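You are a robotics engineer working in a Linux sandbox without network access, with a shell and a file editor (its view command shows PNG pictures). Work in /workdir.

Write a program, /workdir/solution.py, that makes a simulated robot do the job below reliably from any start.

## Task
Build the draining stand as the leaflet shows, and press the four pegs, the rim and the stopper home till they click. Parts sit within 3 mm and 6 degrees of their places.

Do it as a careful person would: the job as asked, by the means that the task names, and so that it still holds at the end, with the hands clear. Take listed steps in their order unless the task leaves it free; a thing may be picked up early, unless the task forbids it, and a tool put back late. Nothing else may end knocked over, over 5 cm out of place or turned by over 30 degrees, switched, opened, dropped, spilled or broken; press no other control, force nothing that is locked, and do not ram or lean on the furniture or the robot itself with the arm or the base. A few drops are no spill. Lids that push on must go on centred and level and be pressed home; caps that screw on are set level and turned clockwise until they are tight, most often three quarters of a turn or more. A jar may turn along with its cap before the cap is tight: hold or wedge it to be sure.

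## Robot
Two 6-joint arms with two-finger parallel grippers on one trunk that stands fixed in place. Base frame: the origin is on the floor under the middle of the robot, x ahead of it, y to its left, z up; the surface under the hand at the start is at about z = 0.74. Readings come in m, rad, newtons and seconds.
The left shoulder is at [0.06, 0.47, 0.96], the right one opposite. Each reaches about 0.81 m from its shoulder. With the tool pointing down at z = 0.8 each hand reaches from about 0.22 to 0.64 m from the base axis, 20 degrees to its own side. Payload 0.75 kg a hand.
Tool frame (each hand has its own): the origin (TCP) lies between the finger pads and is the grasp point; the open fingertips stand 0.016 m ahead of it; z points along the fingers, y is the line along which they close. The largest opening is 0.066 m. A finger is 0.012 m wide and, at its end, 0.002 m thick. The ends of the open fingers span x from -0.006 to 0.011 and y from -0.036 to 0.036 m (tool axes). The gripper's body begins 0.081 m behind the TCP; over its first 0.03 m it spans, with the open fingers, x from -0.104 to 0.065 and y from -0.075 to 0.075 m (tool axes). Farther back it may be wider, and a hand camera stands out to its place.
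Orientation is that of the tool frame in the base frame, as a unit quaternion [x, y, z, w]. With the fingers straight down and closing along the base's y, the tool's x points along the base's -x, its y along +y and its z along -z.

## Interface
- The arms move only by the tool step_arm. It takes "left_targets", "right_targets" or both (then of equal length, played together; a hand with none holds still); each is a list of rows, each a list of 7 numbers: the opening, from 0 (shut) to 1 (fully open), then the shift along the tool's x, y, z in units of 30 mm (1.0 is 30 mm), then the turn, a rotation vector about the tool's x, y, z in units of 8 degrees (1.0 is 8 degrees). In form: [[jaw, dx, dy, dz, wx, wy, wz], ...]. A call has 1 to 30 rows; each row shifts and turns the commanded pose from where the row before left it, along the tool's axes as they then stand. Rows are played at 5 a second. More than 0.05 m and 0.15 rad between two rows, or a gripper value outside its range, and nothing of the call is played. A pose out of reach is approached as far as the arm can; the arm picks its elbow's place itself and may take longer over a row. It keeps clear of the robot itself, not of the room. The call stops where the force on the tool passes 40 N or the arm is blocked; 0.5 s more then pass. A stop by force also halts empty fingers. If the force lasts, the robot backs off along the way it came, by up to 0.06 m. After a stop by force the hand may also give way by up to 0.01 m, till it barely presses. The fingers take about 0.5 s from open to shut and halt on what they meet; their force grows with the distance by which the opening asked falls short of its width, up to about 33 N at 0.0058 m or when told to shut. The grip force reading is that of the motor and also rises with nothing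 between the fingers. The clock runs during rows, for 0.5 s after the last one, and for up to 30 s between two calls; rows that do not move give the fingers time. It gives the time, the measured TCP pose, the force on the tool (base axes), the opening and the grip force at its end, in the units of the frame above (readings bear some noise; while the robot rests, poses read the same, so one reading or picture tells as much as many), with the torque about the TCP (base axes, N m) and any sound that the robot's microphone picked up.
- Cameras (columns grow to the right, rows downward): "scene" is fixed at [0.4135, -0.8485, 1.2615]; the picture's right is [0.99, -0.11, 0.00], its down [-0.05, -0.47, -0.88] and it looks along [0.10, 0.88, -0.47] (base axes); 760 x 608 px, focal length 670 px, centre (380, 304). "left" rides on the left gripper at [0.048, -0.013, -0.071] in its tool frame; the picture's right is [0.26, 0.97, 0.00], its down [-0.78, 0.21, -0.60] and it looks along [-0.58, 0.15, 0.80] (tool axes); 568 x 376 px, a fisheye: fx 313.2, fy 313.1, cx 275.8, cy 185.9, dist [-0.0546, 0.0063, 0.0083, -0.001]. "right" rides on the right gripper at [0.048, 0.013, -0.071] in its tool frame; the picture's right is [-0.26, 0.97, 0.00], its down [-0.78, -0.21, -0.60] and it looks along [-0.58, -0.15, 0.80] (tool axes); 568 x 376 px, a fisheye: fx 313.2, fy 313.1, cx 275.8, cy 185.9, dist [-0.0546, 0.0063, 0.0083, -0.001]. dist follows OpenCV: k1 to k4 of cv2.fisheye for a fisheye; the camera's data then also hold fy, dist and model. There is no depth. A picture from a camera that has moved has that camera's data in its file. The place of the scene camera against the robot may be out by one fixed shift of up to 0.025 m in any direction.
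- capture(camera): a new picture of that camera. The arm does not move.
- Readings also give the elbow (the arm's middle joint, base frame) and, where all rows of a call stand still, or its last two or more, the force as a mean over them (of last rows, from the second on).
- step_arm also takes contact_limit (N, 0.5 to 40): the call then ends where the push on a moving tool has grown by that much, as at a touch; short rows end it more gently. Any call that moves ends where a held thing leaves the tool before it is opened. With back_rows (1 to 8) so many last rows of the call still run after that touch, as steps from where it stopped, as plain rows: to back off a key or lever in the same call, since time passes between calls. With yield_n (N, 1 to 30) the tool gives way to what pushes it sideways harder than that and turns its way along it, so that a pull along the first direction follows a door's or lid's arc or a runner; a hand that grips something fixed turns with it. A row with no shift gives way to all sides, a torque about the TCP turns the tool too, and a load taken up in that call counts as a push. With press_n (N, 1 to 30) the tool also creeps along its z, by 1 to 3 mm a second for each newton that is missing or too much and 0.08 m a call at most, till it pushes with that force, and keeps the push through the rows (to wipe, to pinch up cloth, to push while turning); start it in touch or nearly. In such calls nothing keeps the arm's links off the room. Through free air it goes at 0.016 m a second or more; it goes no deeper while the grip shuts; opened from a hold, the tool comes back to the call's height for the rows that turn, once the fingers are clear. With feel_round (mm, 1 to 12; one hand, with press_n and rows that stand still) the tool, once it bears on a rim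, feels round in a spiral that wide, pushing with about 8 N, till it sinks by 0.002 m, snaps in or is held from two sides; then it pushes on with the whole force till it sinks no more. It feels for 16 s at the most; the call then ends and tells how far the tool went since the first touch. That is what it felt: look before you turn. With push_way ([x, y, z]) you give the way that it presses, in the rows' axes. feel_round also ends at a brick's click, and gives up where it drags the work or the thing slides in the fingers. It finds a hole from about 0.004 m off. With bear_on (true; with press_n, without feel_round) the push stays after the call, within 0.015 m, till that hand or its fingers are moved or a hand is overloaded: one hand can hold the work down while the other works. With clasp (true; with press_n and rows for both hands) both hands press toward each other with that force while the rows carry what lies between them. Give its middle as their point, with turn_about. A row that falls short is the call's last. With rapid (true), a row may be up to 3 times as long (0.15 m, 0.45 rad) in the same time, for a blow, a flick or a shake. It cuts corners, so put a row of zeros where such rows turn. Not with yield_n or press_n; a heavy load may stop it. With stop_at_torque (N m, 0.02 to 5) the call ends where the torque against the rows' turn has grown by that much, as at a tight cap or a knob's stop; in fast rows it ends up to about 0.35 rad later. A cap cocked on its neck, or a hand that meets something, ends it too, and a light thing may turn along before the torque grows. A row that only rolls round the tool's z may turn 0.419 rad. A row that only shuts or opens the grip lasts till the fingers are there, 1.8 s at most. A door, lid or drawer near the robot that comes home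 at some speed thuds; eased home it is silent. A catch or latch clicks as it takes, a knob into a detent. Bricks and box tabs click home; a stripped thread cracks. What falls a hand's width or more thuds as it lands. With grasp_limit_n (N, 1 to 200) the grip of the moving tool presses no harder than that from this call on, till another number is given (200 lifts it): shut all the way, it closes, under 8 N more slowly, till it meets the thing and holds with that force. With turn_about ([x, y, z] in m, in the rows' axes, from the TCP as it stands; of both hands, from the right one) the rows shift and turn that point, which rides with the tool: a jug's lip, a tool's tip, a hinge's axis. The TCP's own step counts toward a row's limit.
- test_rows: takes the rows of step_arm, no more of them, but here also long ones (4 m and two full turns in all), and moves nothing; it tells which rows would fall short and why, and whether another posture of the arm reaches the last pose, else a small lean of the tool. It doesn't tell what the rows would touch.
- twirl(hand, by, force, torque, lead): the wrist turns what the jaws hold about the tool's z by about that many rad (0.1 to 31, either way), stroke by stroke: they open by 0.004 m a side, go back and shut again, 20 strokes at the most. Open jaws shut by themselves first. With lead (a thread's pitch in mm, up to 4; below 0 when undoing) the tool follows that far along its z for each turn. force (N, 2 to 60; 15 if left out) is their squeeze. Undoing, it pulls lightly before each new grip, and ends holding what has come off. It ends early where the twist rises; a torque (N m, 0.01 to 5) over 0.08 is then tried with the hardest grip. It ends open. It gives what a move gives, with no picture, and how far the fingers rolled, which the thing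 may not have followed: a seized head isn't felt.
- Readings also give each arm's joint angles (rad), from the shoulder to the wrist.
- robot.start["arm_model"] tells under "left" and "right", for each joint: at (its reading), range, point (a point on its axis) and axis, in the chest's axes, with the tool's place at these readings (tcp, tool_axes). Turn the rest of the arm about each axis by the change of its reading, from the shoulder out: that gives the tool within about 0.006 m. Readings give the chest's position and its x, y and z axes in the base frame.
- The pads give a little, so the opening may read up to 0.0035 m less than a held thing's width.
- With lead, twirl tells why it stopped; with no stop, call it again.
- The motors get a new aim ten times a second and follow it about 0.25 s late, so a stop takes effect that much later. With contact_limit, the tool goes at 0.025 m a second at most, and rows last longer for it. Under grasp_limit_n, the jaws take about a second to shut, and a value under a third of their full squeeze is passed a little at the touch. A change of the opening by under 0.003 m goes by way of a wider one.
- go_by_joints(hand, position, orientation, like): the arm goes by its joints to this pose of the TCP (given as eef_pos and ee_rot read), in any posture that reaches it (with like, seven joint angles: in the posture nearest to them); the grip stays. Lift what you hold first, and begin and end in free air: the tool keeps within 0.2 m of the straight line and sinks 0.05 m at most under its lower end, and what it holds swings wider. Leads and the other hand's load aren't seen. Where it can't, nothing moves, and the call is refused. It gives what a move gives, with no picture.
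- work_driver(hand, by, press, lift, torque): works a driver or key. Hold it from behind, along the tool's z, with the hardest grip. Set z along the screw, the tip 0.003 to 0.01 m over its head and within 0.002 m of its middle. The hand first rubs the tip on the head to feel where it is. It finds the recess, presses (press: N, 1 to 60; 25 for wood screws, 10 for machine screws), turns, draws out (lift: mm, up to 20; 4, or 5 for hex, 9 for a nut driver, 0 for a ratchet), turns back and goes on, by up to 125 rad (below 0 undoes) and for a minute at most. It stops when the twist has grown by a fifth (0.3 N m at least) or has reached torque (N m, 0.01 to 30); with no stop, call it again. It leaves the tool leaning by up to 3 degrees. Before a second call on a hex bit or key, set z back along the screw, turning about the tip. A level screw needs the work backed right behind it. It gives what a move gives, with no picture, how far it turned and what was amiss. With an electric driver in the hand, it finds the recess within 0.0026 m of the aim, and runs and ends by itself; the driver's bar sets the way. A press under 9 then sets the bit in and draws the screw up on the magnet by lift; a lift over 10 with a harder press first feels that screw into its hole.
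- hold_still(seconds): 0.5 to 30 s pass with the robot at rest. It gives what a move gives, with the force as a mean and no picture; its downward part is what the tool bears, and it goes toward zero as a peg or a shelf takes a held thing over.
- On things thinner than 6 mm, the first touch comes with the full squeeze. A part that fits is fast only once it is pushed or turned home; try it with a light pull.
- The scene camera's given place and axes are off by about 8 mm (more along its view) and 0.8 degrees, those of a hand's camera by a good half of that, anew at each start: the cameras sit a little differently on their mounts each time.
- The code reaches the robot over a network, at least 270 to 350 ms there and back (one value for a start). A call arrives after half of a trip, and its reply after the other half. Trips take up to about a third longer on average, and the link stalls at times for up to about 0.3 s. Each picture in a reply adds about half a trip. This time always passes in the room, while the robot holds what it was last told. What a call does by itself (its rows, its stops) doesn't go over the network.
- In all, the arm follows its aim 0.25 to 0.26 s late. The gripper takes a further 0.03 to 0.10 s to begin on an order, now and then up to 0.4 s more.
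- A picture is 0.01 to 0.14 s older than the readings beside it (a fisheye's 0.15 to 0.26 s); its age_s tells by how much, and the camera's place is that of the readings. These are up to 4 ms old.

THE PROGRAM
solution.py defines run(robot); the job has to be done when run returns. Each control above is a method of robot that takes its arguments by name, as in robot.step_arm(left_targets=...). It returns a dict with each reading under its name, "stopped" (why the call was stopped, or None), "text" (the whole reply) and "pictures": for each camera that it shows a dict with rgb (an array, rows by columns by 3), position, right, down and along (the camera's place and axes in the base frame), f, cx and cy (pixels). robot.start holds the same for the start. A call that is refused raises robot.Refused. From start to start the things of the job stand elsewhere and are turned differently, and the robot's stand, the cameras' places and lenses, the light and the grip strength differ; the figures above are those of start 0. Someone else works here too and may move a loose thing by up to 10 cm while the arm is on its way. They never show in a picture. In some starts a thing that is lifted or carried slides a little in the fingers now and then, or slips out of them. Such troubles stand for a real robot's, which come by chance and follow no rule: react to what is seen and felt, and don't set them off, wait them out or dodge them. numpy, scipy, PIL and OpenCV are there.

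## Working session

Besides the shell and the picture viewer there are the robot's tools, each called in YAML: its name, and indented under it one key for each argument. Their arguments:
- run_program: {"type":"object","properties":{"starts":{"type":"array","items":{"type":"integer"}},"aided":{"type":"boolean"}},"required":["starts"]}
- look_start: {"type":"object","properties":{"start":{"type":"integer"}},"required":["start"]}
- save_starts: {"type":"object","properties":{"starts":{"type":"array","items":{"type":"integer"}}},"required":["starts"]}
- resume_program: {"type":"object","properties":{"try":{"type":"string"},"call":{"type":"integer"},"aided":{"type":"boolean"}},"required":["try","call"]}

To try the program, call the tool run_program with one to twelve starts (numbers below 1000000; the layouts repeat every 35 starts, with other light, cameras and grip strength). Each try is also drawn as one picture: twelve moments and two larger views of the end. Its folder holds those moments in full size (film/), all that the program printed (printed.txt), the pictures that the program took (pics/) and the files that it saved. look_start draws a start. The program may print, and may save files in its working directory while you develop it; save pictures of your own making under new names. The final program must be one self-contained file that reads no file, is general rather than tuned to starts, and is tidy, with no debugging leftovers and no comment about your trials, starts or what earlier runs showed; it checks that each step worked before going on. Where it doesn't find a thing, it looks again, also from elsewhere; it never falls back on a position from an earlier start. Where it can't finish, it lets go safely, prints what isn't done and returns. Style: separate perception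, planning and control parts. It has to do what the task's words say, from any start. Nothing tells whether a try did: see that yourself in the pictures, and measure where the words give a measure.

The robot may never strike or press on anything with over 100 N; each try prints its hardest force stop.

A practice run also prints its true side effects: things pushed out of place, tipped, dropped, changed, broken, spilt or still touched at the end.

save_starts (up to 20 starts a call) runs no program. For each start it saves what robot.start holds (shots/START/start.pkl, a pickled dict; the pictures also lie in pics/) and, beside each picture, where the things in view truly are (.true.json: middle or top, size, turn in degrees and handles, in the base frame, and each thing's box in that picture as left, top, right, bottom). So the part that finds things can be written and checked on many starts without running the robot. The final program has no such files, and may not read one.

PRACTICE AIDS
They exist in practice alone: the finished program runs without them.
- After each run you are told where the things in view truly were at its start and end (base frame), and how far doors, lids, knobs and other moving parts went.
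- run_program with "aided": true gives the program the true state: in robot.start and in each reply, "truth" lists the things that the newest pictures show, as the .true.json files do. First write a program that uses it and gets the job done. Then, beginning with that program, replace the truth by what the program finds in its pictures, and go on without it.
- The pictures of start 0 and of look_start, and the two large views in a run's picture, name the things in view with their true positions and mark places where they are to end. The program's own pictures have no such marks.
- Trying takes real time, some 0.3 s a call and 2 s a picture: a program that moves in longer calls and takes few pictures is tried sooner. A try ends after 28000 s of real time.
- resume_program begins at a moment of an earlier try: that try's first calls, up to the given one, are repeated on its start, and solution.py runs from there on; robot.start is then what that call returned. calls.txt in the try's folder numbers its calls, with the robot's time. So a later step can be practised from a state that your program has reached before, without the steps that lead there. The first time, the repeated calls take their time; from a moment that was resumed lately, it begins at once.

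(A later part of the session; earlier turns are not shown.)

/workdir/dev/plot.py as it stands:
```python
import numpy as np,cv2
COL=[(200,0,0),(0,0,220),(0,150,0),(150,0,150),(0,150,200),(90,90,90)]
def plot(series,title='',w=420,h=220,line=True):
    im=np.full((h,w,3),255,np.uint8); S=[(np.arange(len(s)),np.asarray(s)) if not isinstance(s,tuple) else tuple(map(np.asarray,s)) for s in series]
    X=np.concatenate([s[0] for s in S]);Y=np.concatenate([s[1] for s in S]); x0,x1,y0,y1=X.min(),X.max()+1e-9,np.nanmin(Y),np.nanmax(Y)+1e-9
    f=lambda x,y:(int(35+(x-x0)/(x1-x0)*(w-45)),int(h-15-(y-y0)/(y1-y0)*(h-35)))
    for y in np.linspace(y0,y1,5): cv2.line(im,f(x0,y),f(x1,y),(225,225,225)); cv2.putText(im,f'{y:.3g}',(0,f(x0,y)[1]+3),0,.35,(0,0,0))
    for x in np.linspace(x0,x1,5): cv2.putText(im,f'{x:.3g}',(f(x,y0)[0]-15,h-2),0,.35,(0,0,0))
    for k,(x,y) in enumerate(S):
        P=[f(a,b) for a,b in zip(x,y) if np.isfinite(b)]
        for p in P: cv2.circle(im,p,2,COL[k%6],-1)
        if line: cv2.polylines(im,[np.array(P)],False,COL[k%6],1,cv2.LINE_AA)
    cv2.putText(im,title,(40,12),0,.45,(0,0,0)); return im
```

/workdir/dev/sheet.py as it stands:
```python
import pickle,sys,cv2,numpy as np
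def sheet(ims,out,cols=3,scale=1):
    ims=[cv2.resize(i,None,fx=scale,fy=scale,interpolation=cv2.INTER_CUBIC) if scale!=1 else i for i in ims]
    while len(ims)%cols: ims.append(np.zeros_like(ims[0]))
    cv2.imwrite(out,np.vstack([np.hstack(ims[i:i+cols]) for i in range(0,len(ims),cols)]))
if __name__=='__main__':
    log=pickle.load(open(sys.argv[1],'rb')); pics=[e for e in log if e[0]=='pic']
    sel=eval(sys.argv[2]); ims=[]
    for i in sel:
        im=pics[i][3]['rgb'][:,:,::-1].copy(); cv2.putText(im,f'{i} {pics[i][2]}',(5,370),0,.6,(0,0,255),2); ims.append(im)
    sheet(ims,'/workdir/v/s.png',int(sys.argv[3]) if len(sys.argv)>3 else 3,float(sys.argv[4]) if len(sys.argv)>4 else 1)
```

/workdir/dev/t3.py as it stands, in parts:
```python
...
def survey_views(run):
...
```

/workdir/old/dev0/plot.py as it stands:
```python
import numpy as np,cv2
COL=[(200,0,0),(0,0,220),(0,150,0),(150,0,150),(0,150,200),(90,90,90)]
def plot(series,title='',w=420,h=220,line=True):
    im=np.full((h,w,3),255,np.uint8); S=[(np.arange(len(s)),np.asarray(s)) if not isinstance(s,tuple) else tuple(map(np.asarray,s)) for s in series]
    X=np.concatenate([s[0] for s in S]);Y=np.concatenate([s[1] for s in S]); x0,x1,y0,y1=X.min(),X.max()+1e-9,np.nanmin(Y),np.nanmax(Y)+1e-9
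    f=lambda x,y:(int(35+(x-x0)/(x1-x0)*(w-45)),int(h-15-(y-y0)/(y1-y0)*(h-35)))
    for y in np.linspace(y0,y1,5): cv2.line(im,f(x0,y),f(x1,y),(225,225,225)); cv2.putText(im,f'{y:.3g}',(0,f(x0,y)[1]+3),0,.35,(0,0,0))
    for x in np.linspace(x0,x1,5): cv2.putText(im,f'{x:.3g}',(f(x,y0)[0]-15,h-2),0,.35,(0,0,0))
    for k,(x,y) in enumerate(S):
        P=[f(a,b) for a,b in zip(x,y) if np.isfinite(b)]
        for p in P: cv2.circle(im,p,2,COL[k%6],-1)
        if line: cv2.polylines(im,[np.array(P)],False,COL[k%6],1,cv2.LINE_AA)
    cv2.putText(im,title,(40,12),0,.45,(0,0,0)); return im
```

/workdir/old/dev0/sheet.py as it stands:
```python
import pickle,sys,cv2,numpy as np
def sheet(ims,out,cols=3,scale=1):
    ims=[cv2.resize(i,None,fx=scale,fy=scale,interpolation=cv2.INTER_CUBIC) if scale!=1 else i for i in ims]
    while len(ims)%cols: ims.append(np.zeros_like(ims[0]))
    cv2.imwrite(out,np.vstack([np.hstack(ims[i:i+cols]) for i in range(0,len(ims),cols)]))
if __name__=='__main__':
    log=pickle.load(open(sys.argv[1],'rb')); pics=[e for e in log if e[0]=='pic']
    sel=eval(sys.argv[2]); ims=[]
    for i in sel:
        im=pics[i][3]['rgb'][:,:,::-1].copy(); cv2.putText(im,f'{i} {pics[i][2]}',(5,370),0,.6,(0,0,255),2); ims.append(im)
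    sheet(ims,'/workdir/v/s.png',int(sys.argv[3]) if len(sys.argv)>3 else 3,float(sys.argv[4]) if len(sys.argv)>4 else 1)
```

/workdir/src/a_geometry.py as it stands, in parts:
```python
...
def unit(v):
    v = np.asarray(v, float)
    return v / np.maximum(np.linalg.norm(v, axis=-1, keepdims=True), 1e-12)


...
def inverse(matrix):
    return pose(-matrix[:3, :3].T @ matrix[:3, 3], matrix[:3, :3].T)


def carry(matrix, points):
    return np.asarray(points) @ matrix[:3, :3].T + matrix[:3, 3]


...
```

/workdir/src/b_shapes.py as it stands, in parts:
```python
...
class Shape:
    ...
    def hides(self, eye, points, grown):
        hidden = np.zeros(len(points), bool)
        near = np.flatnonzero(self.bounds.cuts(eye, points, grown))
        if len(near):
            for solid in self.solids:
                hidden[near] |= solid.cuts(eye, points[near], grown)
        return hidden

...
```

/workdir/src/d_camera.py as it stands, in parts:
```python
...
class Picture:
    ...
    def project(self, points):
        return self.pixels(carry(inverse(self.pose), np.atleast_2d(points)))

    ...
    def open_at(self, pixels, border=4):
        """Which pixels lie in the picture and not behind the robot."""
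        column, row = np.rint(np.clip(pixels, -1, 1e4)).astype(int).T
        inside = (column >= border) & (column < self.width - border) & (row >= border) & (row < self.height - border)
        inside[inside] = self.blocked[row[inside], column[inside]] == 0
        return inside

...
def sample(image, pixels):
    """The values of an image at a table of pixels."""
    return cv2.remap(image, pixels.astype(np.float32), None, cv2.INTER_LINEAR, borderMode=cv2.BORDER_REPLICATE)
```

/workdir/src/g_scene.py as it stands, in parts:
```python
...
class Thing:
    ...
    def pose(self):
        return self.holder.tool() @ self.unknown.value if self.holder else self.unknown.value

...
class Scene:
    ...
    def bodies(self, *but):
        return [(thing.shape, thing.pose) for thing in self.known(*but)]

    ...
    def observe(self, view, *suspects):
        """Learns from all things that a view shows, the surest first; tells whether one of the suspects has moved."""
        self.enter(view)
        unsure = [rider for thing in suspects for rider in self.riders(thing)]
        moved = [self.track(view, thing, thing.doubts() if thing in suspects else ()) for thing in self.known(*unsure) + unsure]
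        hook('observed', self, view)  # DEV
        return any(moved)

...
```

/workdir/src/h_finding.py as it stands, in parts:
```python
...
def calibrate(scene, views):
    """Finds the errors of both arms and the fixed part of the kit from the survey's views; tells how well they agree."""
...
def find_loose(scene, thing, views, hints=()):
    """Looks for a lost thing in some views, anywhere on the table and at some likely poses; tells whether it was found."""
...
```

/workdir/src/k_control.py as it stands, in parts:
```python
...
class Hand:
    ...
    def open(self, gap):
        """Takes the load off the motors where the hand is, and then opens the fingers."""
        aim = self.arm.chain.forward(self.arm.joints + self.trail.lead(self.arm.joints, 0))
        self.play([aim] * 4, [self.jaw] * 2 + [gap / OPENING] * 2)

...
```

```bash
cd /workdir; cat dev/live.py dev/cp.py dev/rec.py dev/ovs.py dev/col.py dev/t3.py dev/ed.py; ls dev
```

```text
"""development wrapper: logs replies, draws overlays, keeps checkpoints; RESUME names a checkpoint file"""
import os; os.environ['OMP_NUM_THREADS']=os.environ['OPENBLAS_NUM_THREADS']='1'
from vis import *
import rec,traceback,io
KINDS={k.name:k for k in (MAT,HOOP_HOLDER,PEG_HOLDER,BASE,RAIL,BAR,HOOP,PEG,GRID,SLEEVE,RIM,STOPPER)}
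class P(pickle.Pickler):
    def persistent_id(s,o):
        if isinstance(o,Kind): return 'k'+o.name
        if isinstance(o,Shape): return next(('s'+k.name for k in KINDS.values() if k.shape is o),None)
        if isinstance(o,(rec.Rec,rec.Replay)): return 'robot'
        if isinstance(o,Blobs): return 'none'
def load_state(fn,robot):
    class U(pickle.Unpickler):
        def persistent_load(s,i): return robot if i=='robot' else None if i=='none' else KINDS[i[1:]] if i[0]=='k' else KINDS[i[1:]].shape
    return U(open(fn,'rb')).load()
def go(robot,resume=None,base=0,job=None,out='.',save=True):
    R=robot if isinstance(robot,rec.Replay) else rec.Rec(robot); say=open(out+'/say.txt','w',buffering=1); os.makedirs(out+'/ov',exist_ok=True); t0=time.time(); c0=time.process_time(); obs=open(out+'/obs.pkl','wb')
    def on(name,*a):
        n=R.n+base
        if name=='say': print(n,a[0],file=say)
        elif name=='observed' and a[0].surveyed:
            S,v=a; fits=v.fits
            if not hasattr(v,'n'): v.n=n-(1 if R.last==[v.arm.name,S.other(v.arm).name] else 0)
            cv2.imwrite(f'{out}/ov/{v.n:04d}{v.arm.name[0]}.jpg',draw(v.picture,fits,1.5,f'{v.n} {v.arm.name}'),[1,85])
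            pickle.dump(dict(n=v.n-base,arm=v.arm.name,cam=v.picture.pose,blocked=np.packbits(v.picture.blocked),things=[(t.kind.name,t.found,t.pose,t.holder and t.holder.name,t.rests_on is S.base,f.agreement if f else None,f.found if f else 0,f.share if f else 0) for t in S.things for f in [fits.get(t)]]),obs); obs.flush()
            last[v.arm.name]=fits
        elif name=='checkpoint':
            print(n,'== checkpoint',a[1].kind.name if a[1] else '',f'real {time.time()-t0:.0f} cpu {time.process_time()-c0:.0f}',file=say)
            if save: P(open(f'{out}/cp{n:04d}.pkl','wb')).dump(a[0])
        elif name=='held':
            b,t,seen=a; f=last[t.holder.name].get(t); print(n,f'   held {f.agreement if f else -1:.2f} gap {t.holder.gap*1e3:.1f}',file=say)
        elif name=='report':
            b,st,tag=a; e=st.errors(); arm=st.part.holder; ag=' '.join(f'{k[0]}{f[st.part].agreement:.2f}' for k,f in last.items() if f.get(st.part)) if tag[:4] in('over','left') else ''
            print(n,f'   {tag}: miss {e[0]*1e3:.2f} h {e[1]*1e3:.1f} tilt {e[2]/DEG:.1f} {ag}',(f'F {np.array(b.hands[arm].reply[arm.name+"_contact_force"])} gap {arm.gap*1e3:.1f}' if arm else ''),file=say)
        elif name=='found': print(n,'   found',a[1].kind.name,round(a[2],2),a[1].middle*1e3,f'T{angle_between(a[1].pose[:3,2],EZ)/DEG:.0f}',file=say)
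        elif name=='trail': trail.write(f'{n} {a[0].arm.name} odd {a[1]:.1f} {a[2]*1e3}\n')
    last={}; trail=open(out+'/trail.txt','w',buffering=1)
    HOOKS[:]=[on]
    B=load_state(resume,R) if resume else Builder(R)
    try: (job or Builder.work)(B)
    except rec.End: pass
    except Exception: print(traceback.format_exc()[-1500:],file=say); print('CRASH',R.n+base,traceback.format_exc()[-200:])
    on('checkpoint',B,None)
    return B
from live import *
def load_cp(run,n=None):
    d=glob.glob(f'/workdir/runs/{run}*')[0]; f=sorted(glob.glob(d+'/cp*.pkl'))[-1] if n is None else f'{d}/cp{n:04d}.pkl'
    return load_state(f,None)
import pickle,cv2,numpy as np,os
class Rec:
    """wraps the robot, logs every reply (pictures as png bytes)"""
    def __init__(s,robot,name='log.pkl'):
        s.r=robot; s.Refused=robot.Refused; s.start=robot.start; s.f=open(name,'wb'); s.n=0; s.last=[]; s.put('start',{},robot.start)
    def put(s,name,kw,rep):
        rep=dict(rep)
        if rep.get('pictures'): rep['pictures']={k:dict(v,rgb=cv2.imencode('.png',np.asarray(v['rgb']),[cv2.IMWRITE_PNG_COMPRESSION,1])[1]) for k,v in rep['pictures'].items()}
        pickle.dump((name,kw,rep),s.f); s.f.flush()
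    def __getattr__(s,name):
        if name.startswith('__'): raise AttributeError(name)
        def call(**kw):
            s.n+=1; s.last=s.last[-1:]+[kw.get('camera')]
            try: rep=getattr(s.r,name)(**kw)
            except s.Refused as e: pickle.dump((name,kw,{'refused':str(e)}),s.f); raise
            s.put(name,kw,rep); return rep
        return call
def read(path):
    f=open(path,'rb'); out=[]
    while True:
        try: out.append(pickle.load(f))
        except EOFError: return out
def unpack(rep):
    rep=dict(rep)
    if rep.get('pictures'): rep['pictures']={k:dict(v,rgb=cv2.imdecode(v['rgb'],1)) for k,v in rep['pictures'].items()}
    return rep
class End(BaseException): pass
class Replay:
    class Refused(Exception): pass
    def __init__(s,path,upto=None):
        s.log=read(path); s.start=unpack(s.log[0][2]); s.n=0; s.last=[]; s.upto=upto or len(s.log)-1
    def __getattr__(s,name):
        if name.startswith('__'): raise AttributeError(name)
        def call(**kw):
            if s.n>=s.upto: raise End()
            s.n+=1; s.last=s.last[-1:]+[kw.get('camera')]; nm,k,rep=s.log[s.n]
            if nm!=name: print('replay diverged at',s.n,nm,name); raise End()
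            if 'refused' in rep: raise s.Refused(rep['refused'])
            return unpack(rep)
        return call
import sys,glob,cv2
from sheet import sheet
d=glob.glob(f'/workdir/runs/{sys.argv[1]}*')[0]; ims=[]
for a in sys.argv[2].split(','):
    lo,hi=(a.split('-')+[a])[:2] if '-' in a else (a,a)
    for f in sorted(glob.glob(d+'/ov/*.jpg')):
        if int(lo)<=int(f.split('/')[-1][:4])<=int(hi): ims.append(cv2.imread(f))
sheet(ims,'/workdir/v/s.png',int(sys.argv[3]) if len(sys.argv)>3 else 2,float(sys.argv[4]) if len(sys.argv)>4 else 1); print(len(ims))
from t3 import *
def probe(S,v,t,pts):
    p=v.picture; P=carry(t.pose,np.array(pts)*MM); u=p.project(P); ok=p.open_at(u); eye=p.pose[:3,3]
    for sh,pl in S.bodies(t,S.mat): ok&=~sh.hides(carry(inverse(pl),eye),carry(inverse(pl),P+.003*unit(eye-P)),.003)
    if ok.sum()<3: return [np.nan]*3
    c=np.median(sample(p.smooth,u[ok][None])[0],0); l=np.log(c+6); return [l[0]-l[1],l[2]-l[1],c.max()]
G=lambda xs,ys,z:[(x,y,z) for x in xs for y in ys]
out={}
for s in sys.argv[1:]:
    S,V,truth=survey_views(f'009_start{s}'); calibrate(S,V)
    for t in[S.bar,*S.rails]: find_loose(S,t,V)
    for v in V:
        S.enter(v)
        out.setdefault((s,v.arm.name),[]).append([probe(S,v,S.base,G((-100,-50,0,50),(-40,-20,35),7)),probe(S,v,S.mat,G(np.arange(-140,141,40),np.arange(-380,381,40),0)),probe(S,v,S.peg_holder,G((-17,17),(-80,-45,0,45,80),22)),
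           probe(S,v,S.hoop_holder,G((-44,44),(-72,-36,0,36,72),22)),probe(S,v,S.rails[0],G((-56,-28,0,28,56),(0,),18)),probe(S,v,S.bar,G((-44,0,44),(-5,5),20))])
pickle.dump(out,open(f'/tmp/col{sys.argv[1]}.pkl','wb'))
from vis import *
from rec import *
import json
def survey_views(run):
    R=Replay(f'/workdir/runs/{run}/log.pkl'); S=Scene(R.start); H=Hand(R,S,S.left); V=[]; truth={}
    for nm,kw,rep in R.log[1:]:
        if nm=='capture':
            a=S.left if kw['camera']=='left' else S.right; V.append(S.view(a,unpack(rep)['pictures'][a.name]))
            for t in rep.get('truth') or []: truth[(t['name'],tuple(np.round(t['centre'],3)))]=t
            if len(V)==16: break
        else: H.read(rep)
    return S,V,list(truth.values())
NAME={'base':'draining base','rail':'plate rail','peg bar':'peg bar','hoop':'plate hoop','peg':'glass peg','grid':'drain grid','sleeve':'cutlery sleeve','rim':'sleeve rim','stopper':'stopper'}
def compare(t,truth):
    c=[x for x in truth if NAME.get(t.kind.name,'?') in x['name']]
    if not c: return f'at {t.middle*1e3} T{angle_between(t.pose[:3,2],EZ)/DEG:.0f}'
    x=min(c,key=lambda x:norm(t.middle-x['centre'])); return f"{np.round((t.middle-x['centre'])*1e3).astype(int)} T{angle_between(t.pose[:3,2],EZ)/DEG:.0f}/{x['tilt']}"
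if __name__=='__main__':
  for s in sys.argv[1:]:
    S,V,truth=survey_views(f'009_start{s}' if '_' not in s else s); t0=time.time(); seen={}; sc={}
    HOOKS[:]=[lambda n,*a: sc.__setitem__(a[1],a[2]) if n=='found' else None]
    ag=calibrate(S,V); t1=time.time()
    for t in[S.bar,*S.rails,S.sleeve,S.rim,S.grid,S.stopper]: find_loose(S,t,V)
    t2=time.time()
    for v in V: S.observe(v)
    print(s,f'agree {ag:.2f} time {t1-t0:.0f}+{t2-t1:.0f} yaw {yaw_of(S.base.pose)/DEG:.1f}','base',compare(S.base,truth),'hoop',compare(S.hoops[0],truth),'peg',compare(S.pegs[0],truth))
    print('   ',' | '.join(f'{t.kind.name} {sc[t]:.2f} {compare(t,truth) if t.found else "LOST"}' for t in sc))
    sheet([draw(v.picture,v.fits) for v in V],f'../v/sv{s}.png',4)
def sub(f,a,b,n=1):
    f='/workdir/src/'+f; s=open(f).read(); assert a in s,(f,a); assert n!=1 or s.count(a)==1,(f,a,s.count(a)); open(f,'w').write(s.replace(a,b))
def between(f,a,b,new):
    f='/workdir/src/'+f; s=open(f).read(); i=s.index(a); k=s.index(b,i+1) if b else len(s); open(f,'w').write(s[:i]+new+s[k:])
G.pkl
__pycache__
ba.py
cams.pkl
cams15.pkl
col.py
cp.py
e1.py
ed.py
k1.py
k2.py
k3.py
lib0.py
live.py
m15.pkl
ovs.py
p1.py
p2.py
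plot.py
poses5.pkl
q1.py
q2.py
q3.py
q4.py
q5.py
q6.py
q7.py
q8.py
q9.py
rec.py
sheet.py
shp.py
t1.py
t2.py
t3.py
t4.py
v1.py
vis.py
```

```bash
cd /workdir; ls runs/012_start78 | head -60; cut -c1-170 runs/012_start78/say.txt | head -150
```

```text
calls.txt
cp0034.pkl
cp0060.pkl
cp0080.pkl
cp0101.pkl
cp0123.pkl
cp0143.pkl
cp0163.pkl
cp0188.pkl
cp0207.pkl
cp0228.pkl
cp0261.pkl
cp0282.pkl
cp0303.pkl
cp0323.pkl
cp0342.pkl
cp0363.pkl
cp0385.pkl
cp0410.pkl
cp0433.pkl
film
film.png
log.pkl
obs.pkl
ov
pics
printed.txt
say.txt
solution.py
trail.txt
34 stock 0.74 cast [ 0.05 -0.08] [ 0.01 -0.1 ]
34    found peg bar 0.7 [368.86  12.19 761.88] T0
34    found rail 0.91 [365.4  278.47 760.87] T0
34    found rail 0.9 [420.98 277.59 760.57] T0
34    found sleeve 0.72 [ 477.44 -287.2   794.13] T0
34    found rim 0.77 [ 468.27 -413.54  747.91] T0
34    found grid 0.69 [ 393.5  -310.8   755.54] T0
34    found stopper 0.78 [ 396.84 -250.03  761.95] T0
34 == checkpoint  real 95 cpu 20
34 base shift [-100.84    0.      0.  ]
34  aside peg bar to [440.45 461.31 740.  ] yaw 0
34  grip peg bar left cost 0.0 (0, 0, 11) lean 0 gap 45
38    settle [-0.07 -0.34  2.32]
39    settle [-1.46  0.04 -1.4 ]
40    settle [-1.97  0.55 -1.21]
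41    gripped 27.2 of 28
43    held 0.63 gap 27.2
50  grip base left cost 0.4 (0, -97.5, 12.5) lean 10 gap 21
54    settle [-0.33 -0.52  0.73]
55    gripped 3.7 of 4
60    hauled [425.15  12.46 752.68] -90.8
60 == checkpoint rail real 211 cpu 43
60  grip rail left cost 0.4 (0, 0, 10) lean 20 gap 39
64    settle [-0.77 -0.31 -1.27]
65    gripped 21.1 of 22
67    held 0.84 gap 21.1
69    watch 0.12 -> 0.71
72    over ['base', 'rail']: miss 2.82 h 27.2 tilt 2.8 l0.86 r0.80 F [-2.1  2.   0.2] gap 21.1
73    settle [ 0.54 -2.16  1.29  0.66 -2.16  2.42]
74    settle [ 0.38  0.27  0.17  0.51  0.27 -0.23]
74    aligned: miss 0.58 h 17.2 tilt 0.1  F [ 4.1 -2.2 -3.5] gap 21.1
75    pecked: miss 0.32 h 6.3 tilt 0.2  F [-8.4  6.9  0.4] gap 21.1
76    press 3: miss 0.15 h 1.3 tilt 0.5  F [-8.2  7.4 13.3] gap 21.1
80    left True False rel [-33.75  71.8    6.94]: miss 0.36 h 0.3 tilt 0.2 l0.80 r0.93 
80 == checkpoint rail real 263 cpu 46
80  grip rail left cost 0.0 (0, 0, 10) lean 0 gap 39
84    settle [-0.61 -0.85 -2.07]
85    settle [ 0.65 -1.08  0.27]
86    gripped 21.1 of 22
88    held 0.95 gap 21.1
90    watch 0.00 -> 0.56
93    over ['base', 'rail']: miss 1.40 h 29.2 tilt 1.1 l0.88 r0.59 F [-4.7  6.9 -0.4] gap 21.1
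94    settle [-1.45 -0.73 -0.52 -1.78 -0.73 -0.33]
95    settle [-0.07 -0.72 -0.14  0.11 -0.72  0.32]
95    aligned: miss 0.73 h 17.3 tilt 0.1  F [ 6.8 -7.6 -2.3] gap 21.1
96    pecked: miss 0.66 h 5.6 tilt 0.2  F [-2.7  3.1 -0.5] gap 21.1
97    press 3: miss 0.52 h 0.6 tilt 0.2  F [ 0.4  1.9 12.9] gap 21.1
101    left True False rel [-34.12   1.64   7.19]: miss 0.27 h 0.5 tilt 0.3 l0.95 r0.91 
101 == checkpoint hoop real 312 cpu 48
101  grip hoop left cost 0.9 (0, 0, 86) lean 30 gap 25
106    settle [-0.94  0.09 -0.97]
107    gripped 7.0 of 8
109    held 0.76 gap 7.0
111    watch 0.00 -> 0.70
114    over ['base', 'hoop']: miss 1.34 h 33.9 tilt 1.0 l0.72 r0.88 F [-2.1  2.8 -0.9] gap 7.0
115    settle [ 0.13 -0.14 -1.61  0.13 -0.11 -1.5 ]
116    settle [ 0.81 -0.63  1.56  0.82 -0.46  1.81]
117    settle [ 0.13 -0.89 -0.55  0.12 -1.19 -0.44]
117    aligned: miss 1.20 h 20.1 tilt 0.4  F [ 10.6 -17.5  -0.3] gap 7.0
118    pecked: miss 0.19 h 9.5 tilt 0.1  F [ 3.7 -6.   0.8] gap 7.0
119    press 3: miss 1.09 h 0.3 tilt 0.0  F [-2.8  4.4  9.9] gap 7.0
123    left True False rel [35.85 36.76  7.55]: miss 0.50 h 0.2 tilt 0.3 l0.99 r0.92 
123 == checkpoint hoop real 372 cpu 52
123  grip hoop left cost 0.5 (0, 0, 86) lean 30 gap 25
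127    settle [-1.04 -0.7  -0.2 ]
128    gripped 6.7 of 8
130    held 0.82 gap 6.7
131    watch 0.29 -> 0.63
134    over ['base', 'hoop']: miss 1.55 h 32.6 tilt 0.7 l0.75 r0.93 F [ 3.7 -5.3  1.3] gap 6.7
135    settle [-1.98 -0.79 -0.71 -1.99 -0.97 -0.78]
136    settle [-0.34 -1.03 -0.09 -0.34 -1.28  0.11]
137    settle [ 0.99 -0.47  2.51  0.99 -0.28  2.72]
137    aligned: miss 1.09 h 23.2 tilt 0.2  F [ 1.9 -3.3  0.6] gap 6.7
138    pecked: miss 0.85 h 11.8 tilt 0.2  F [ 0.5 -1.3  1.5] gap 6.7
139    press 3: miss 1.24 h 0.4 tilt 0.4  F [ 2.7 -4.6 11.4] gap 6.7
143    left True False rel [ 6.79 36.3   7.55]: miss 1.47 h 0.3 tilt 0.8 l0.83 r0.94 
143 == checkpoint hoop real 427 cpu 55
143  grip hoop left cost 0.3 (0, 0, 86) lean 20 gap 25
148    settle [-0.56 -0.42  0.08]
149    gripped 6.7 of 8
151    held 0.93 gap 6.7
152    watch 0.50 -> 0.66
154    over ['base', 'hoop']: miss 1.75 h 32.3 tilt 0.4 l0.91 r0.94 F [-5.3  9.1 -2.6] gap 6.7
155    settle [ 0.04 -0.51  0.98  0.04 -0.52  1.05]
156    settle [ 0.2  -1.28 -0.18  0.19 -1.62  0.03]
157    settle [-0.58  0.34  0.13 -0.58  0.49  0.04]
157    aligned: miss 0.76 h 20.6 tilt 0.2  F [-6.4  8.3 -3.1] gap 6.7
158    pecked: miss 1.18 h 9.8 tilt 0.3  F [ 7.2 -8.6  1.1] gap 6.7
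159    press 3: miss 0.84 h -0.1 tilt 0.3  F [-3.4  5.  10.1] gap 6.7
163    left True False rel [-21.12  35.5    7.55]: miss 1.31 h 0.2 tilt 0.5 l0.83 r0.97 
163 == checkpoint hoop real 484 cpu 58
163  grip hoop left cost 0.2 (0, 0, 86) lean 10 gap 25
167    settle [-1.49 -0.53  0.1 ]
168    settle [-1.28 -0.24 -0.09]
169    gripped 6.7 of 8
171    held 0.97 gap 6.7
172    watch 0.32 -> 0.56
175    over ['base', 'hoop']: miss 0.36 h 33.4 tilt 0.2 l0.90 r0.87 F [-1.7  2.6 -0.5] gap 6.7
176    settle [-0.94 -0.48 -1.23 -0.94 -0.4  -1.17]
177    settle [-1.62  0.51 -1.08 -1.62  0.75 -1.16]
178    settle [-0.07 -0.95  1.77 -0.06 -0.88  1.84]
178    aligned: miss 0.95 h 22.3 tilt 0.2  F [-8.   8.4 -2.1] gap 6.7
179    pecked: miss 2.28 h 16.0 tilt 0.5  F [-6.7  6.2  0.1] gap 6.7
181    settle [1.62 1.02 1.79 1.62 1.12 1.99]
182    settle [ 0.24 -0.68 -0.21  0.25 -0.58 -0.01]
182    aligned: miss 0.72 h 20.5 tilt 0.2  F [-5.8  7.8 -0.7] gap 6.7
183    pecked: miss 0.79 h 10.6 tilt 0.1  F [-7.6  8.8 -2. ] gap 6.7
184    press 3: miss 1.19 h -0.2 tilt 0.3  F [ 9.8 -9.9 15. ] gap 6.7
188    left True False rel [-48.5   36.07   7.22]: miss 0.50 h 0.1 tilt 0.4 l0.89 r0.93 
188 == checkpoint hoop real 554 cpu 61
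188  grip hoop left cost 0.1 (0, 0, 86) lean 10 gap 25
192    settle [ 0.14 -0.11 -0.68]
193    gripped 6.8 of 8
195    held 0.94 gap 6.8
196    watch 0.50 -> 0.53
198    over ['base', 'hoop']: miss 0.65 h 33.4 tilt 0.4 l0.93 r0.96 F [ 3.7 -3.2  0.8] gap 6.8
199    settle [-0.33 -1.07 -1.31 -0.33 -1.15 -1.38]
200    settle [-1.61  0.55 -0.08 -1.62  0.33 -0.15]
201    settle [-0.41  1.31 -0.51 -0.4   1.39 -0.73]
201    aligned: miss 1.45 h 20.0 tilt 0.3  F [-8.   8.8 -2.5] gap 6.8
202    pecked: miss 0.87 h 10.5 tilt 0.3  F [0.  1.3 0.2] gap 6.8
203    press 3: miss 1.41 h -0.6 tilt 0.2  F [ 7.4 -6.6 14.4] gap 6.8
207    left True False rel [-75.65  36.73   7.45]: miss 0.35 h 0.3 tilt 0.5 l0.81 r0.95 
207 == checkpoint hoop real 600 cpu 63
207  grip hoop left cost 0.0 (0, 0, 86) lean 0 gap 25
209    MOVED hoop [-0.41 -1.04 -2.17 -0.68  0.4  -0.47] agr 0.86
211    settle [ 0.63 -0.37 -0.16]
212    gripped 6.8 of 8
214    held 0.97 gap 6.8
215    watch 0.09 -> 0.59
219    over ['base', 'hoop']: miss 2.06 h 35.7 tilt 0.8 l1.00 r0.98 F [-6.9  5.4 -1.6] gap 6.8
220    settle [-0.46 -1.77 -1.62 -0.46 -1.68 -1.76]
221    settle [ 0.52 -0.18  0.96  0.53 -0.09  1.23]
222    settle [-0.91  1.01  1.17 -0.9   1.1   1.02]
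222    aligned: miss 1.42 h 21.7 tilt 0.3  F [-4.4  4.1 -0.7] gap 6.8
223    pecked: miss 0.37 h 9.2 tilt 0.2  F [ 5.3 -5.   1.3] gap 6.8
224    press 3: miss 1.56 h -0.1 tilt 0.3  F [ 4.7 -3.5 15.6] gap 6.8
228    left True False rel [-103.62   36.87    7.7 ]: miss 0.11 h 0.2 tilt 0.2 l0.90 r0.97 
228 == checkpoint  real 657 cpu 66
228 base shift [-0.  0.  0.]
228 == checkpoint grid real 657 cpu 66
228  grip grid right cost 0.6 (0, 0, 4.8) lean 0 gap 66
232    settle [ 0.16 -0.29 -0.43]
233    gripped 48.0 of 49
235    held 0.81 gap 48.0
242 SETBACK the grid cannot be put in as it was held
242  grip grid right cost 0.6 (0, 0, 4.8) lean 0 gap 66
246    settle [-0.27  0.46  0.38]
247    gripped 47.6 of 49
249    held 0.75 gap 47.6
```

```bash
cd /workdir; cut -c1-170 runs/012_start78/say.txt | tail -n +151; tail -30 runs/012_start77/say.txt | cut -c1-170; tail -22 runs/012_start99/say.txt | cut -c1-170
```

```text
250    watch 0.13 -> 0.56
253    over ['base', 'grid']: miss 0.51 h 28.5 tilt 2.1 l0.74 r0.47 F [ 7.7  6.9 -0.5] gap 47.6
254    settle [-0.22 -0.61 -3.48]
255    settle [0.87 0.86 0.2 ]
256    settle [ 1.05 -0.33 -0.4 ]
256    aligned: miss 1.10 h 16.6 tilt 0.2  F [13.1 11.5 -2.7] gap 47.6
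257    pecked: miss 0.79 h 7.4 tilt 0.1  F [-2.4 -3.6 -0.1] gap 47.6
261    left True False rel [103.9   44.91   6.58]: miss 0.10 h -0.2 tilt 1.4 l0.78 r0.67 
261 == checkpoint sleeve real 729 cpu 70
261  grip sleeve right cost 0.1 (0, 0, 72) lean 10 gap 66
263    MOVED sleeve [ 0.02  0.79 -1.47  0.29 -0.04 -0.  ] agr 0.92
265    settle [ 0.01 -0.48  0.  ]
266    gripped 55.7 of 57
268    held 0.66 gap 55.7
270    watch 0.00 -> 0.64
273    over ['base', 'sleeve']: miss 0.72 h 26.1 tilt 0.5 l0.97 r0.56 F [9.2 6.9 0.8] gap 55.7
274    settle [ 0.21 -0.8   0.85]
275    settle [ 1.59 -0.5   0.83]
276    settle [ 0.16 -0.21  0.95]
276    aligned: miss 0.26 h 17.9 tilt 0.1  F [ 0.5 -0.4 -0.7] gap 55.7
277    pecked: miss 0.52 h 6.7 tilt 0.2  F [0.4 0.2 0. ] gap 55.7
278    press 3: miss 0.29 h -0.3 tilt 0.1  F [ 1.1  0.7 14.2] gap 55.7
282    left True False rel [105.42  45.18   6.13]: miss 1.56 h -0.7 tilt 0.8 l0.80 r0.72 
282 == checkpoint rim real 787 cpu 73
282  grip rim right cost 0.0 (0, 0, 12) lean 8 gap 66
285    MOVED rim [-1.14  1.58  1.23  3.85 -0.29 -0.01] agr 0.89
287    settle [ 0.19 -0.24 -0.01]
288    gripped 56.3 of 57.6
290    held 0.72 gap 56.3
292    watch 0.00 -> 0.65
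295    over ['base', 'rim']: miss 2.24 h 21.7 tilt 0.4 l0.79 r0.66 F [-5.5 -4.8 -2.8] gap 56.3
296    settle [ 0.96 -0.98  0.09]
297    settle [ 0.53 -0.32 -0.43]
297    aligned: miss 0.62 h 10.1 tilt 0.1  F [-4.3 -4.6 -3.6] gap 56.3
298    heard snap
298    pecked: miss 0.45 h 1.3 tilt 0.1  F [-9.1 -9.2 -2.5] gap 56.3
299    press 3: miss 0.86 h 1.0 tilt 0.1  F [ 2.1  2.7 13.2] gap 56.3
303    MOVED rim [ 0.31 -0.38 -0.06  1.24  0.    0.  ] agr 0.76
303    left True True rel [103.78  44.73  85.09]: miss 1.06 h 0.8 tilt 0.9 l0.76 r0.87 
303 == checkpoint stopper real 847 cpu 75
303  grip stopper right cost 0.0 (0, 0, 12) lean 0 gap 41
307    settle [ 0.12 -0.67 -0.32]
308    gripped 22.9 of 24
310    held 0.92 gap 22.9
311    watch 0.00 -> 0.66
314    over ['base', 'stopper']: miss 1.16 h 28.9 tilt 0.9 l0.97 r1.00 F [3.1 2.5 0.9] gap 22.9
315    settle [ 1.67 -0.34  0.62]
316    settle [ 0.83 -0.68 -0.69]
317    settle [-0.09  0.58  0.61]
317    aligned: miss 0.59 h 17.6 tilt 0.2  F [ 5.4  6.4 -1.2] gap 22.9
318    pecked: miss 0.31 h 8.3 tilt 0.1  F [-8.4 -8.7  0.3] gap 22.9
319    heard snap
319    press 3: miss 0.29 h -0.2 tilt 0.1  F [ 0.5 -0.3 13.5] gap 22.9
323    left True True rel [103.7  -54.73   6.98]: miss 0.11 h 0.2 tilt 0.8 l1.00 r1.00 
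323 == checkpoint  real 900 cpu 78
323 base shift [-0.  0.  0.]
323 == checkpoint peg bar real 900 cpu 78
323  grip peg bar left cost 0.0 (0, 0, 11) lean 0 gap 45
327    settle [ 0.78 -0.15 -0.3 ]
328    gripped 27.3 of 28
330    held 0.71 gap 27.3
332    watch 0.00 -> 0.54
335    over ['base', 'peg bar']: miss 1.58 h 26.9 tilt 0.5 l0.61 r0.60 F [ 2.  -3.3  1.1] gap 27.3
336    settle [ 0.36 -0.25  0.35 -0.04 -0.24  0.39]
336    aligned: miss 0.44 h 17.4 tilt 0.1  F [-3.1  4.1 -0.2] gap 27.3
337    pecked: miss 0.14 h 6.4 tilt 0.1  F [ 3.7 -4.  -0.1] gap 27.3
338    press 3: miss 0.13 h 0.2 tilt 0.1  F [-1.9  3.3 12.8] gap 27.3
342    left True False rel [-34.07 -62.48   6.87]: miss 0.70 h 0.3 tilt 0.4 l0.72 r0.84 
342 == checkpoint peg real 954 cpu 82
342  grip peg right cost 0.6 (0, 0, 91) lean 30 gap 31
346    settle [ 0.7  -1.01  0.28]
347    gripped 12.8 of 13.8
349    held 0.77 gap 12.8
351    watch 0.00 -> 0.96
354    over ['base', 'peg']: miss 4.58 h 33.2 tilt 1.4 l0.69 r0.91 F [ 3.6  4.8 -0.4] gap 12.8
355    settle [-0.02 -0.28  1.88]
356    settle [0.37 0.84 0.88]
357    settle [1.04 1.39 1.58]
357    aligned: miss 1.74 h 24.6 tilt 0.4  F [ 7.6 13.2 -0.5] gap 12.8
358    pecked: miss 1.22 h 14.6 tilt 0.2  F [-4.2 -7.1 -0.3] gap 12.8
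359    heard snap
359    press 3: miss 3.57 h 3.7 tilt 0.5  F [ 2.7  4.3 12.7] gap 12.8
363    left True True rel [-100.26  -61.75   10.68]: miss 0.71 h 3.9 tilt 1.1 l0.64 r0.85 
363 == checkpoint peg real 1111 cpu 87
363  grip peg right cost 0.3 (0, 0, 91) lean 20 gap 31
365    watch 0.00 -> 0.32
369    settle [-0.28 -0.02  0.33]
370    gripped 12.6 of 13.8
372    held 0.56 gap 12.6
374    watch 0.00 -> 0.66
377    MOVED peg [ 0.72 -0.72 -0.78  0.32 -0.89  0.  ] agr 0.80
377    over ['base', 'peg']: miss 2.38 h 36.0 tilt 0.3 l0.80 r0.89 F [-3.7 -8.5 -1.2] gap 12.6
378    settle [ 2.06 -0.93  0.68]
379    settle [-0.19 -0.03  0.58]
379    aligned: miss 0.19 h 23.6 tilt 0.1  F [-3.6 -6.  -4.2] gap 12.6
380    pecked: miss 0.34 h 14.4 tilt 0.2  F [ -6.2 -11.6  -2.1] gap 12.6
381    heard snap
381    press 3: miss 2.15 h 2.9 tilt 0.5  F [-3.  -5.9 11.7] gap 12.6
385    left True True rel [-56.92 -62.06  10.79]: miss 1.08 h 4.0 tilt 0.2 l0.70 r0.82 
385 == checkpoint peg real 1309 cpu 93
385  grip peg right cost 0.1 (0, 0, 91) lean 10 gap 31
387    watch 0.00 -> 0.25
392    settle [ 0.08 -0.25 -0.86]
393    gripped 12.6 of 13.8
395    held 0.45 gap 12.6
398    watch 0.00 -> 0.70
401    over ['base', 'peg']: miss 0.84 h 35.1 tilt 0.6 l0.81 r0.85 F [1. 2. 1.] gap 12.6
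402    settle [-0.7  -0.73 -1.81]
403    settle [0.11 0.87 1.54]
404    settle [ 0.33 -0.03 -0.95]
404    aligned: miss 0.33 h 22.0 tilt 0.1  F [-0.2  1.2 -1.4] gap 12.6
405    pecked: miss 0.59 h 14.9 tilt 0.2  F [-2.3 -4.7  0.9] gap 12.6
406    heard snap
406    press 3: miss 2.62 h 3.4 tilt 0.6  F [-2.5 -3.7 12.7] gap 12.6
410    left True True rel [-12.2 -61.8  10.7]: miss 0.63 h 3.9 tilt 0.7 l0.78 r0.79 
410 == checkpoint peg real 1508 cpu 98
410  grip peg right cost 0.0 (0, 0, 91) lean 0 gap 31
412    watch 0.00 -> 0.00
415    settle [-1.01  0.09  1.01]
416    gripped 12.5 of 13.8
418    held 0.23 gap 12.5
421    over ['base', 'peg']: miss 1.92 h 36.6 tilt 0.3 l0.90 r0.71 F [1.8 2.  0.6] gap 12.5
422    settle [ 1.66 -0.77 -0.91]
423    settle [-0.25  0.43 -1.63]
424    settle [-1.31 -0.89 -1.11]
424    aligned: miss 1.58 h 21.9 tilt 0.4  F [10.5 15.8  0.6] gap 12.5
425    pecked: miss 0.38 h 13.4 tilt 0.1  F [-1.7 -2.3 -2.3] gap 12.5
426    heard snap
426    press 3: miss 2.11 h 3.8 tilt 0.5  F [ 2.8  5.  16.1] gap 12.5
430    left True True rel [ 32.04 -61.84  10.4 ]: miss 0.61 h 3.6 tilt 0.7 l0.77 r0.68 
433 == checkpoint  real 1656 cpu 100
69    settle [ 0.94 -0.43  0.88]
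70    gripped 3.7 of 4
75    hauled [479.48  14.2  753.13] -89.2
75 == checkpoint rail real 270 cpu 69
75  grip rail left cost 1.3 (0, 0, 10) lean 40 gap 39
80    settle [-1.53  0.03 -0.42]
81    settle [ 0.29 -0.77  1.61]
82    gripped 21.2 of 22
84    held 0.68 gap 21.2
85    watch 0.14 -> 0.71
88    MOVED base [37.19 -8.38 -0.06  0.03  0.01 -0.08] agr 0.97
88    over ['base', 'rail']: miss 36.95 h 27.3 tilt 0.4 r0.91 l0.57 F [ 2.9 -1.4 -0.1] gap 21.2
95 SETBACK the rail cannot be put in as it was held
95  direct None staged inf
95 SETBACK no hand can take the rail to its seat
95  direct None staged inf
95 SETBACK no hand can take the rail to its seat
95  direct None staged inf
95 SETBACK no hand can take the rail to its seat
95  direct None staged inf
95 SETBACK no hand can take the rail to its seat
95  direct None staged inf
95 SETBACK no hand can take the rail to its seat
95  direct None staged inf
95 SETBACK no hand can take the rail to its seat
95  direct None staged inf
95 SETBACK no hand can take the rail to its seat
95  direct None staged inf
95 SETBACK no hand can take the rail to its seat
97 == checkpoint  real 663 cpu 390
34 == checkpoint  real 94 cpu 22
34 base shift [-0.  0.  0.]
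34 == checkpoint rail real 94 cpu 22
34  direct None staged inf
34 SETBACK no hand can take the rail to its seat
34  direct None staged inf
34 SETBACK no hand can take the rail to its seat
34  direct None staged inf
34 SETBACK no hand can take the rail to its seat
34  direct None staged inf
34 SETBACK no hand can take the rail to its seat
34  direct None staged inf
34 SETBACK no hand can take the rail to its seat
34  direct None staged inf
34 SETBACK no hand can take the rail to its seat
34  direct None staged inf
34 SETBACK no hand can take the rail to its seat
34  direct None staged inf
34 SETBACK no hand can take the rail to its seat
34  direct None staged inf
34 SETBACK no hand can take the rail to its seat
36 == checkpoint  real 471 cpu 356
```

```bash
cd /workdir; cat dev/vis.py; grep -n "SETBACK\|MOVED" runs/012_start70/say.txt | cut -c1-150 | head -70
```

```text
import sys; sys.path[:0]=['/workdir/src','/workdir/dev']
import pickle,time,glob,os
import importlib
globals().update({k:v for k,v in vars(importlib.import_module(os.path.basename(sorted(glob.glob('/workdir/src/[a-z]_*.py'))[-1])[:-3])).items() if not k.startswith('__')})
from sheet import sheet
from plot import plot
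np.set_printoptions(precision=2,suppress=True,linewidth=200)
def load(run):
    log=pickle.load(open(f'/workdir/runs/{run}/log.pkl','rb')); return [e for e in log if e[0]=='pic']
def start_of(s): return pickle.load(open(f'/workdir/shots/{s%35}/start.pkl','rb'))
def draw(p,fits,s=1,text='',names=True):
    im=cv2.resize(np.ascontiguousarray(p.rgb[:,:,::-1]).astype(np.uint8),None,fx=s,fy=s,interpolation=cv2.INTER_CUBIC)
    cv2.drawContours(im,cv2.findContours(cv2.resize(p.blocked,None,fx=s,fy=s,interpolation=0),cv2.RETR_LIST,1)[0],-1,(120,60,60))
    for t,f in fits.items():
        if not f: continue
        for u,h in zip(f.overlay.pixels,f.hits):
            cv2.circle(im,tuple(np.rint(((u+.5)*s-.5)*8).astype(int)),int(2+2*s),(0,255,255) if h>.05 else (0,0,255),-1,cv2.LINE_AA,3)
        if names: cv2.putText(im,f'{f.agreement:.2f}',tuple((f.overlay.pixels.mean(0)*s).astype(int)),0,.4,(255,0,255) if convincing(f) else (0,0,255),1)
    cv2.putText(im,text,(4,im.shape[0]-6),0,.5,(0,0,255),1)
    return im
139:228 SETBACK the grid cannot be put in as it was held
220:352    MOVED base [-2.11 -8.64 -0.16  0.05  0.01  0.04] agr 0.85
238:370 SETBACK the peg does not enter its seat
240:375    MOVED base [ 0.44  6.31  0.04 -0.    0.01 -0.12] agr 0.67
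241:375    MOVED base [-0.85 -9.33 -0.1   0.07  0.02  0.02] agr 0.93
258:390 SETBACK the peg does not enter its seat
260:394    MOVED base [-0.16 -4.74  0.09  0.01 -0.04 -0.41] agr 0.83
263:398    MOVED base [ 3.12  4.39 -0.12  0.12 -0.08  0.08] agr 0.84
279:412 SETBACK the peg does not enter its seat
294:428 SETBACK the peg does not enter its seat
311:446 SETBACK the peg does not enter its seat
313:451    MOVED peg [ -6.97 -14.03  -4.09  -9.93   4.65   0.03] agr 0.80
316:456    MOVED base [-1.29  7.33  0.75 -0.2   0.02  0.1 ] agr 0.93
318:456 SETBACK the peg does not come to hang over its seat
334:474 SETBACK the peg does not enter its seat
351:501    MOVED peg [ 0.36  0.24 -0.2   0.74 -0.6   0.  ] agr 0.70
359:506 SETBACK the peg sticks on its way home
386:542    MOVED peg [-1.55  1.89  0.48  2.05 -0.34  0.01] agr 0.54
391:551    MOVED base [ 6.39  0.96  0.05 -0.02  0.03  1.07] agr 0.63
393:554    MOVED base [-8.02  1.28 -0.14  0.06  0.02 -0.73] agr 0.81
394:554    MOVED base [ 6.53 -0.34 -0.01 -0.01  0.    1.01] agr 0.59
411:569 SETBACK the peg does not enter its seat
412:573    MOVED base [-7.95  1.79 -0.21  0.08  0.05 -0.79] agr 0.82
413:573    MOVED base [ 7.55  0.16  0.07 -0.02  0.01  0.92] agr 0.59
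415:576    MOVED base [-7.16  1.28 -0.22 -0.01 -0.02 -0.91] agr 0.78
416:576    MOVED base [ 6.91 -0.08  0.02 -0.02  0.01  1.31] agr 0.59
432:590 SETBACK the peg does not enter its seat
434:596    MOVED base [-6.6   0.83 -0.21 -0.05 -0.06 -0.9 ] agr 0.83
453:616 SETBACK the peg does not enter its seat
463:631    MOVED base [ 8.76  0.17  0.22 -0.02  0.02  0.28] agr 0.70
```

```bash
cd /workdir/dev; cat > col2.py <<'E'
from t3 import *
def probe(S,v,t,pts):
    p=v.picture; P=carry(t.pose,np.array(pts)*MM); u=p.project(P); ok=p.open_at(u); eye=p.pose[:3,3]
    for sh,pl in S.bodies(t,S.mat): ok&=~sh.hides(carry(inverse(pl),eye),carry(inverse(pl),P+.003*unit(eye-P)),.003)
    if ok.sum()<2: return [np.nan]*3
    c=np.median(sample(p.smooth,u[ok][None])[0],0); l=np.log(c+6); return [l[0]-l[1],l[2]-l[1],c.max()]
G=lambda xs,ys,z:[(x,y,z) for x in xs for y in ys]
for s in sys.argv[1:]:
    S,V,truth=survey_views(s); calibrate(S,V)
    for t in[S.bar,*S.rails,S.sleeve,S.rim,S.grid,S.stopper]: find_loose(S,t,V)
    for v in V: S.observe(v)
    for v in V: v.__dict__.pop('blobs',None); v.fits.clear()
    from live import P
    P(open(f'/tmp/sv_{s}.pkl','wb')).dump((S,V))
    print(s,S.left.cast,S.right.cast,flush=True)
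E
R=$(cd ../runs; ls -d 009* 012*); A=$(echo "$R" | awk 'NR%2==0'); B=$(echo "$R" | awk 'NR%2==1')
export OMP_NUM_THREADS=1 OPENBLAS_NUM_THREADS=1
(time python col2.py $A) > /tmp/a.txt 2>&1 & python col2.py $B > /tmp/b.txt 2>&1; wait; cat /tmp/a.txt /tmp/b.txt; df -h /tmp /workdir | cat; ls -la /tmp/sv_* | head -3
```

```text
009_start15 [ 0.1 -0.1] [ 0.1 -0.1]
009_start20 [ 0.08 -0.07] [-0.05 -0.01]
009_start24 [ 0.02 -0.06] [-0.06 -0.1 ]
009_start29 [ 0.05 -0.1 ] [ 0.02 -0.1 ]
009_start34 [ 0.06 -0.09] [ 0.   -0.09]
009_start7 [ 0.07 -0.1 ] [ 0.03 -0.1 ]
012_start77 [ 0.02 -0.07] [-0.09 -0.1 ]
012_start99 [ 0.04 -0.08] [ 0.03 -0.1 ]

real	3m51.885s
user	3m19.041s
sys	0m1.625s
009_start0 [ 0.06 -0.06] [ 0.02 -0.08]
009_start17 [ 0.05 -0.06] [-0.02 -0.1 ]
009_start21 [ 0.06 -0.08] [-0.08 -0.1 ]
009_start28 [ 0.03 -0.03] [ 0.05 -0.05]
009_start33 [ 0.06 -0.07] [ 0.07 -0.1 ]
009_start6 [ 0.09 -0.1 ] [-0.05 -0.1 ]
012_start70 [ 0.1 -0.1] [ 0.04 -0.1 ]
012_start78 [ 0.05 -0.08] [ 0.01 -0.1 ]
Filesystem      Size  Used Avail Use% Mounted on
/dev/vda        252G  6.2G   75G   8% /
/dev/vda        252G  6.2G   75G   8% /
-rw-r--r-- 1 agent agent 169495904 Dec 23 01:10 /tmp/sv_009_start0.pkl
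-rw-r--r-- 1 agent agent 169498048 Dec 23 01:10 /tmp/sv_009_start15.pkl
-rw-r--r-- 1 agent agent 169493917 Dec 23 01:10 /tmp/sv_009_start17.pkl
```

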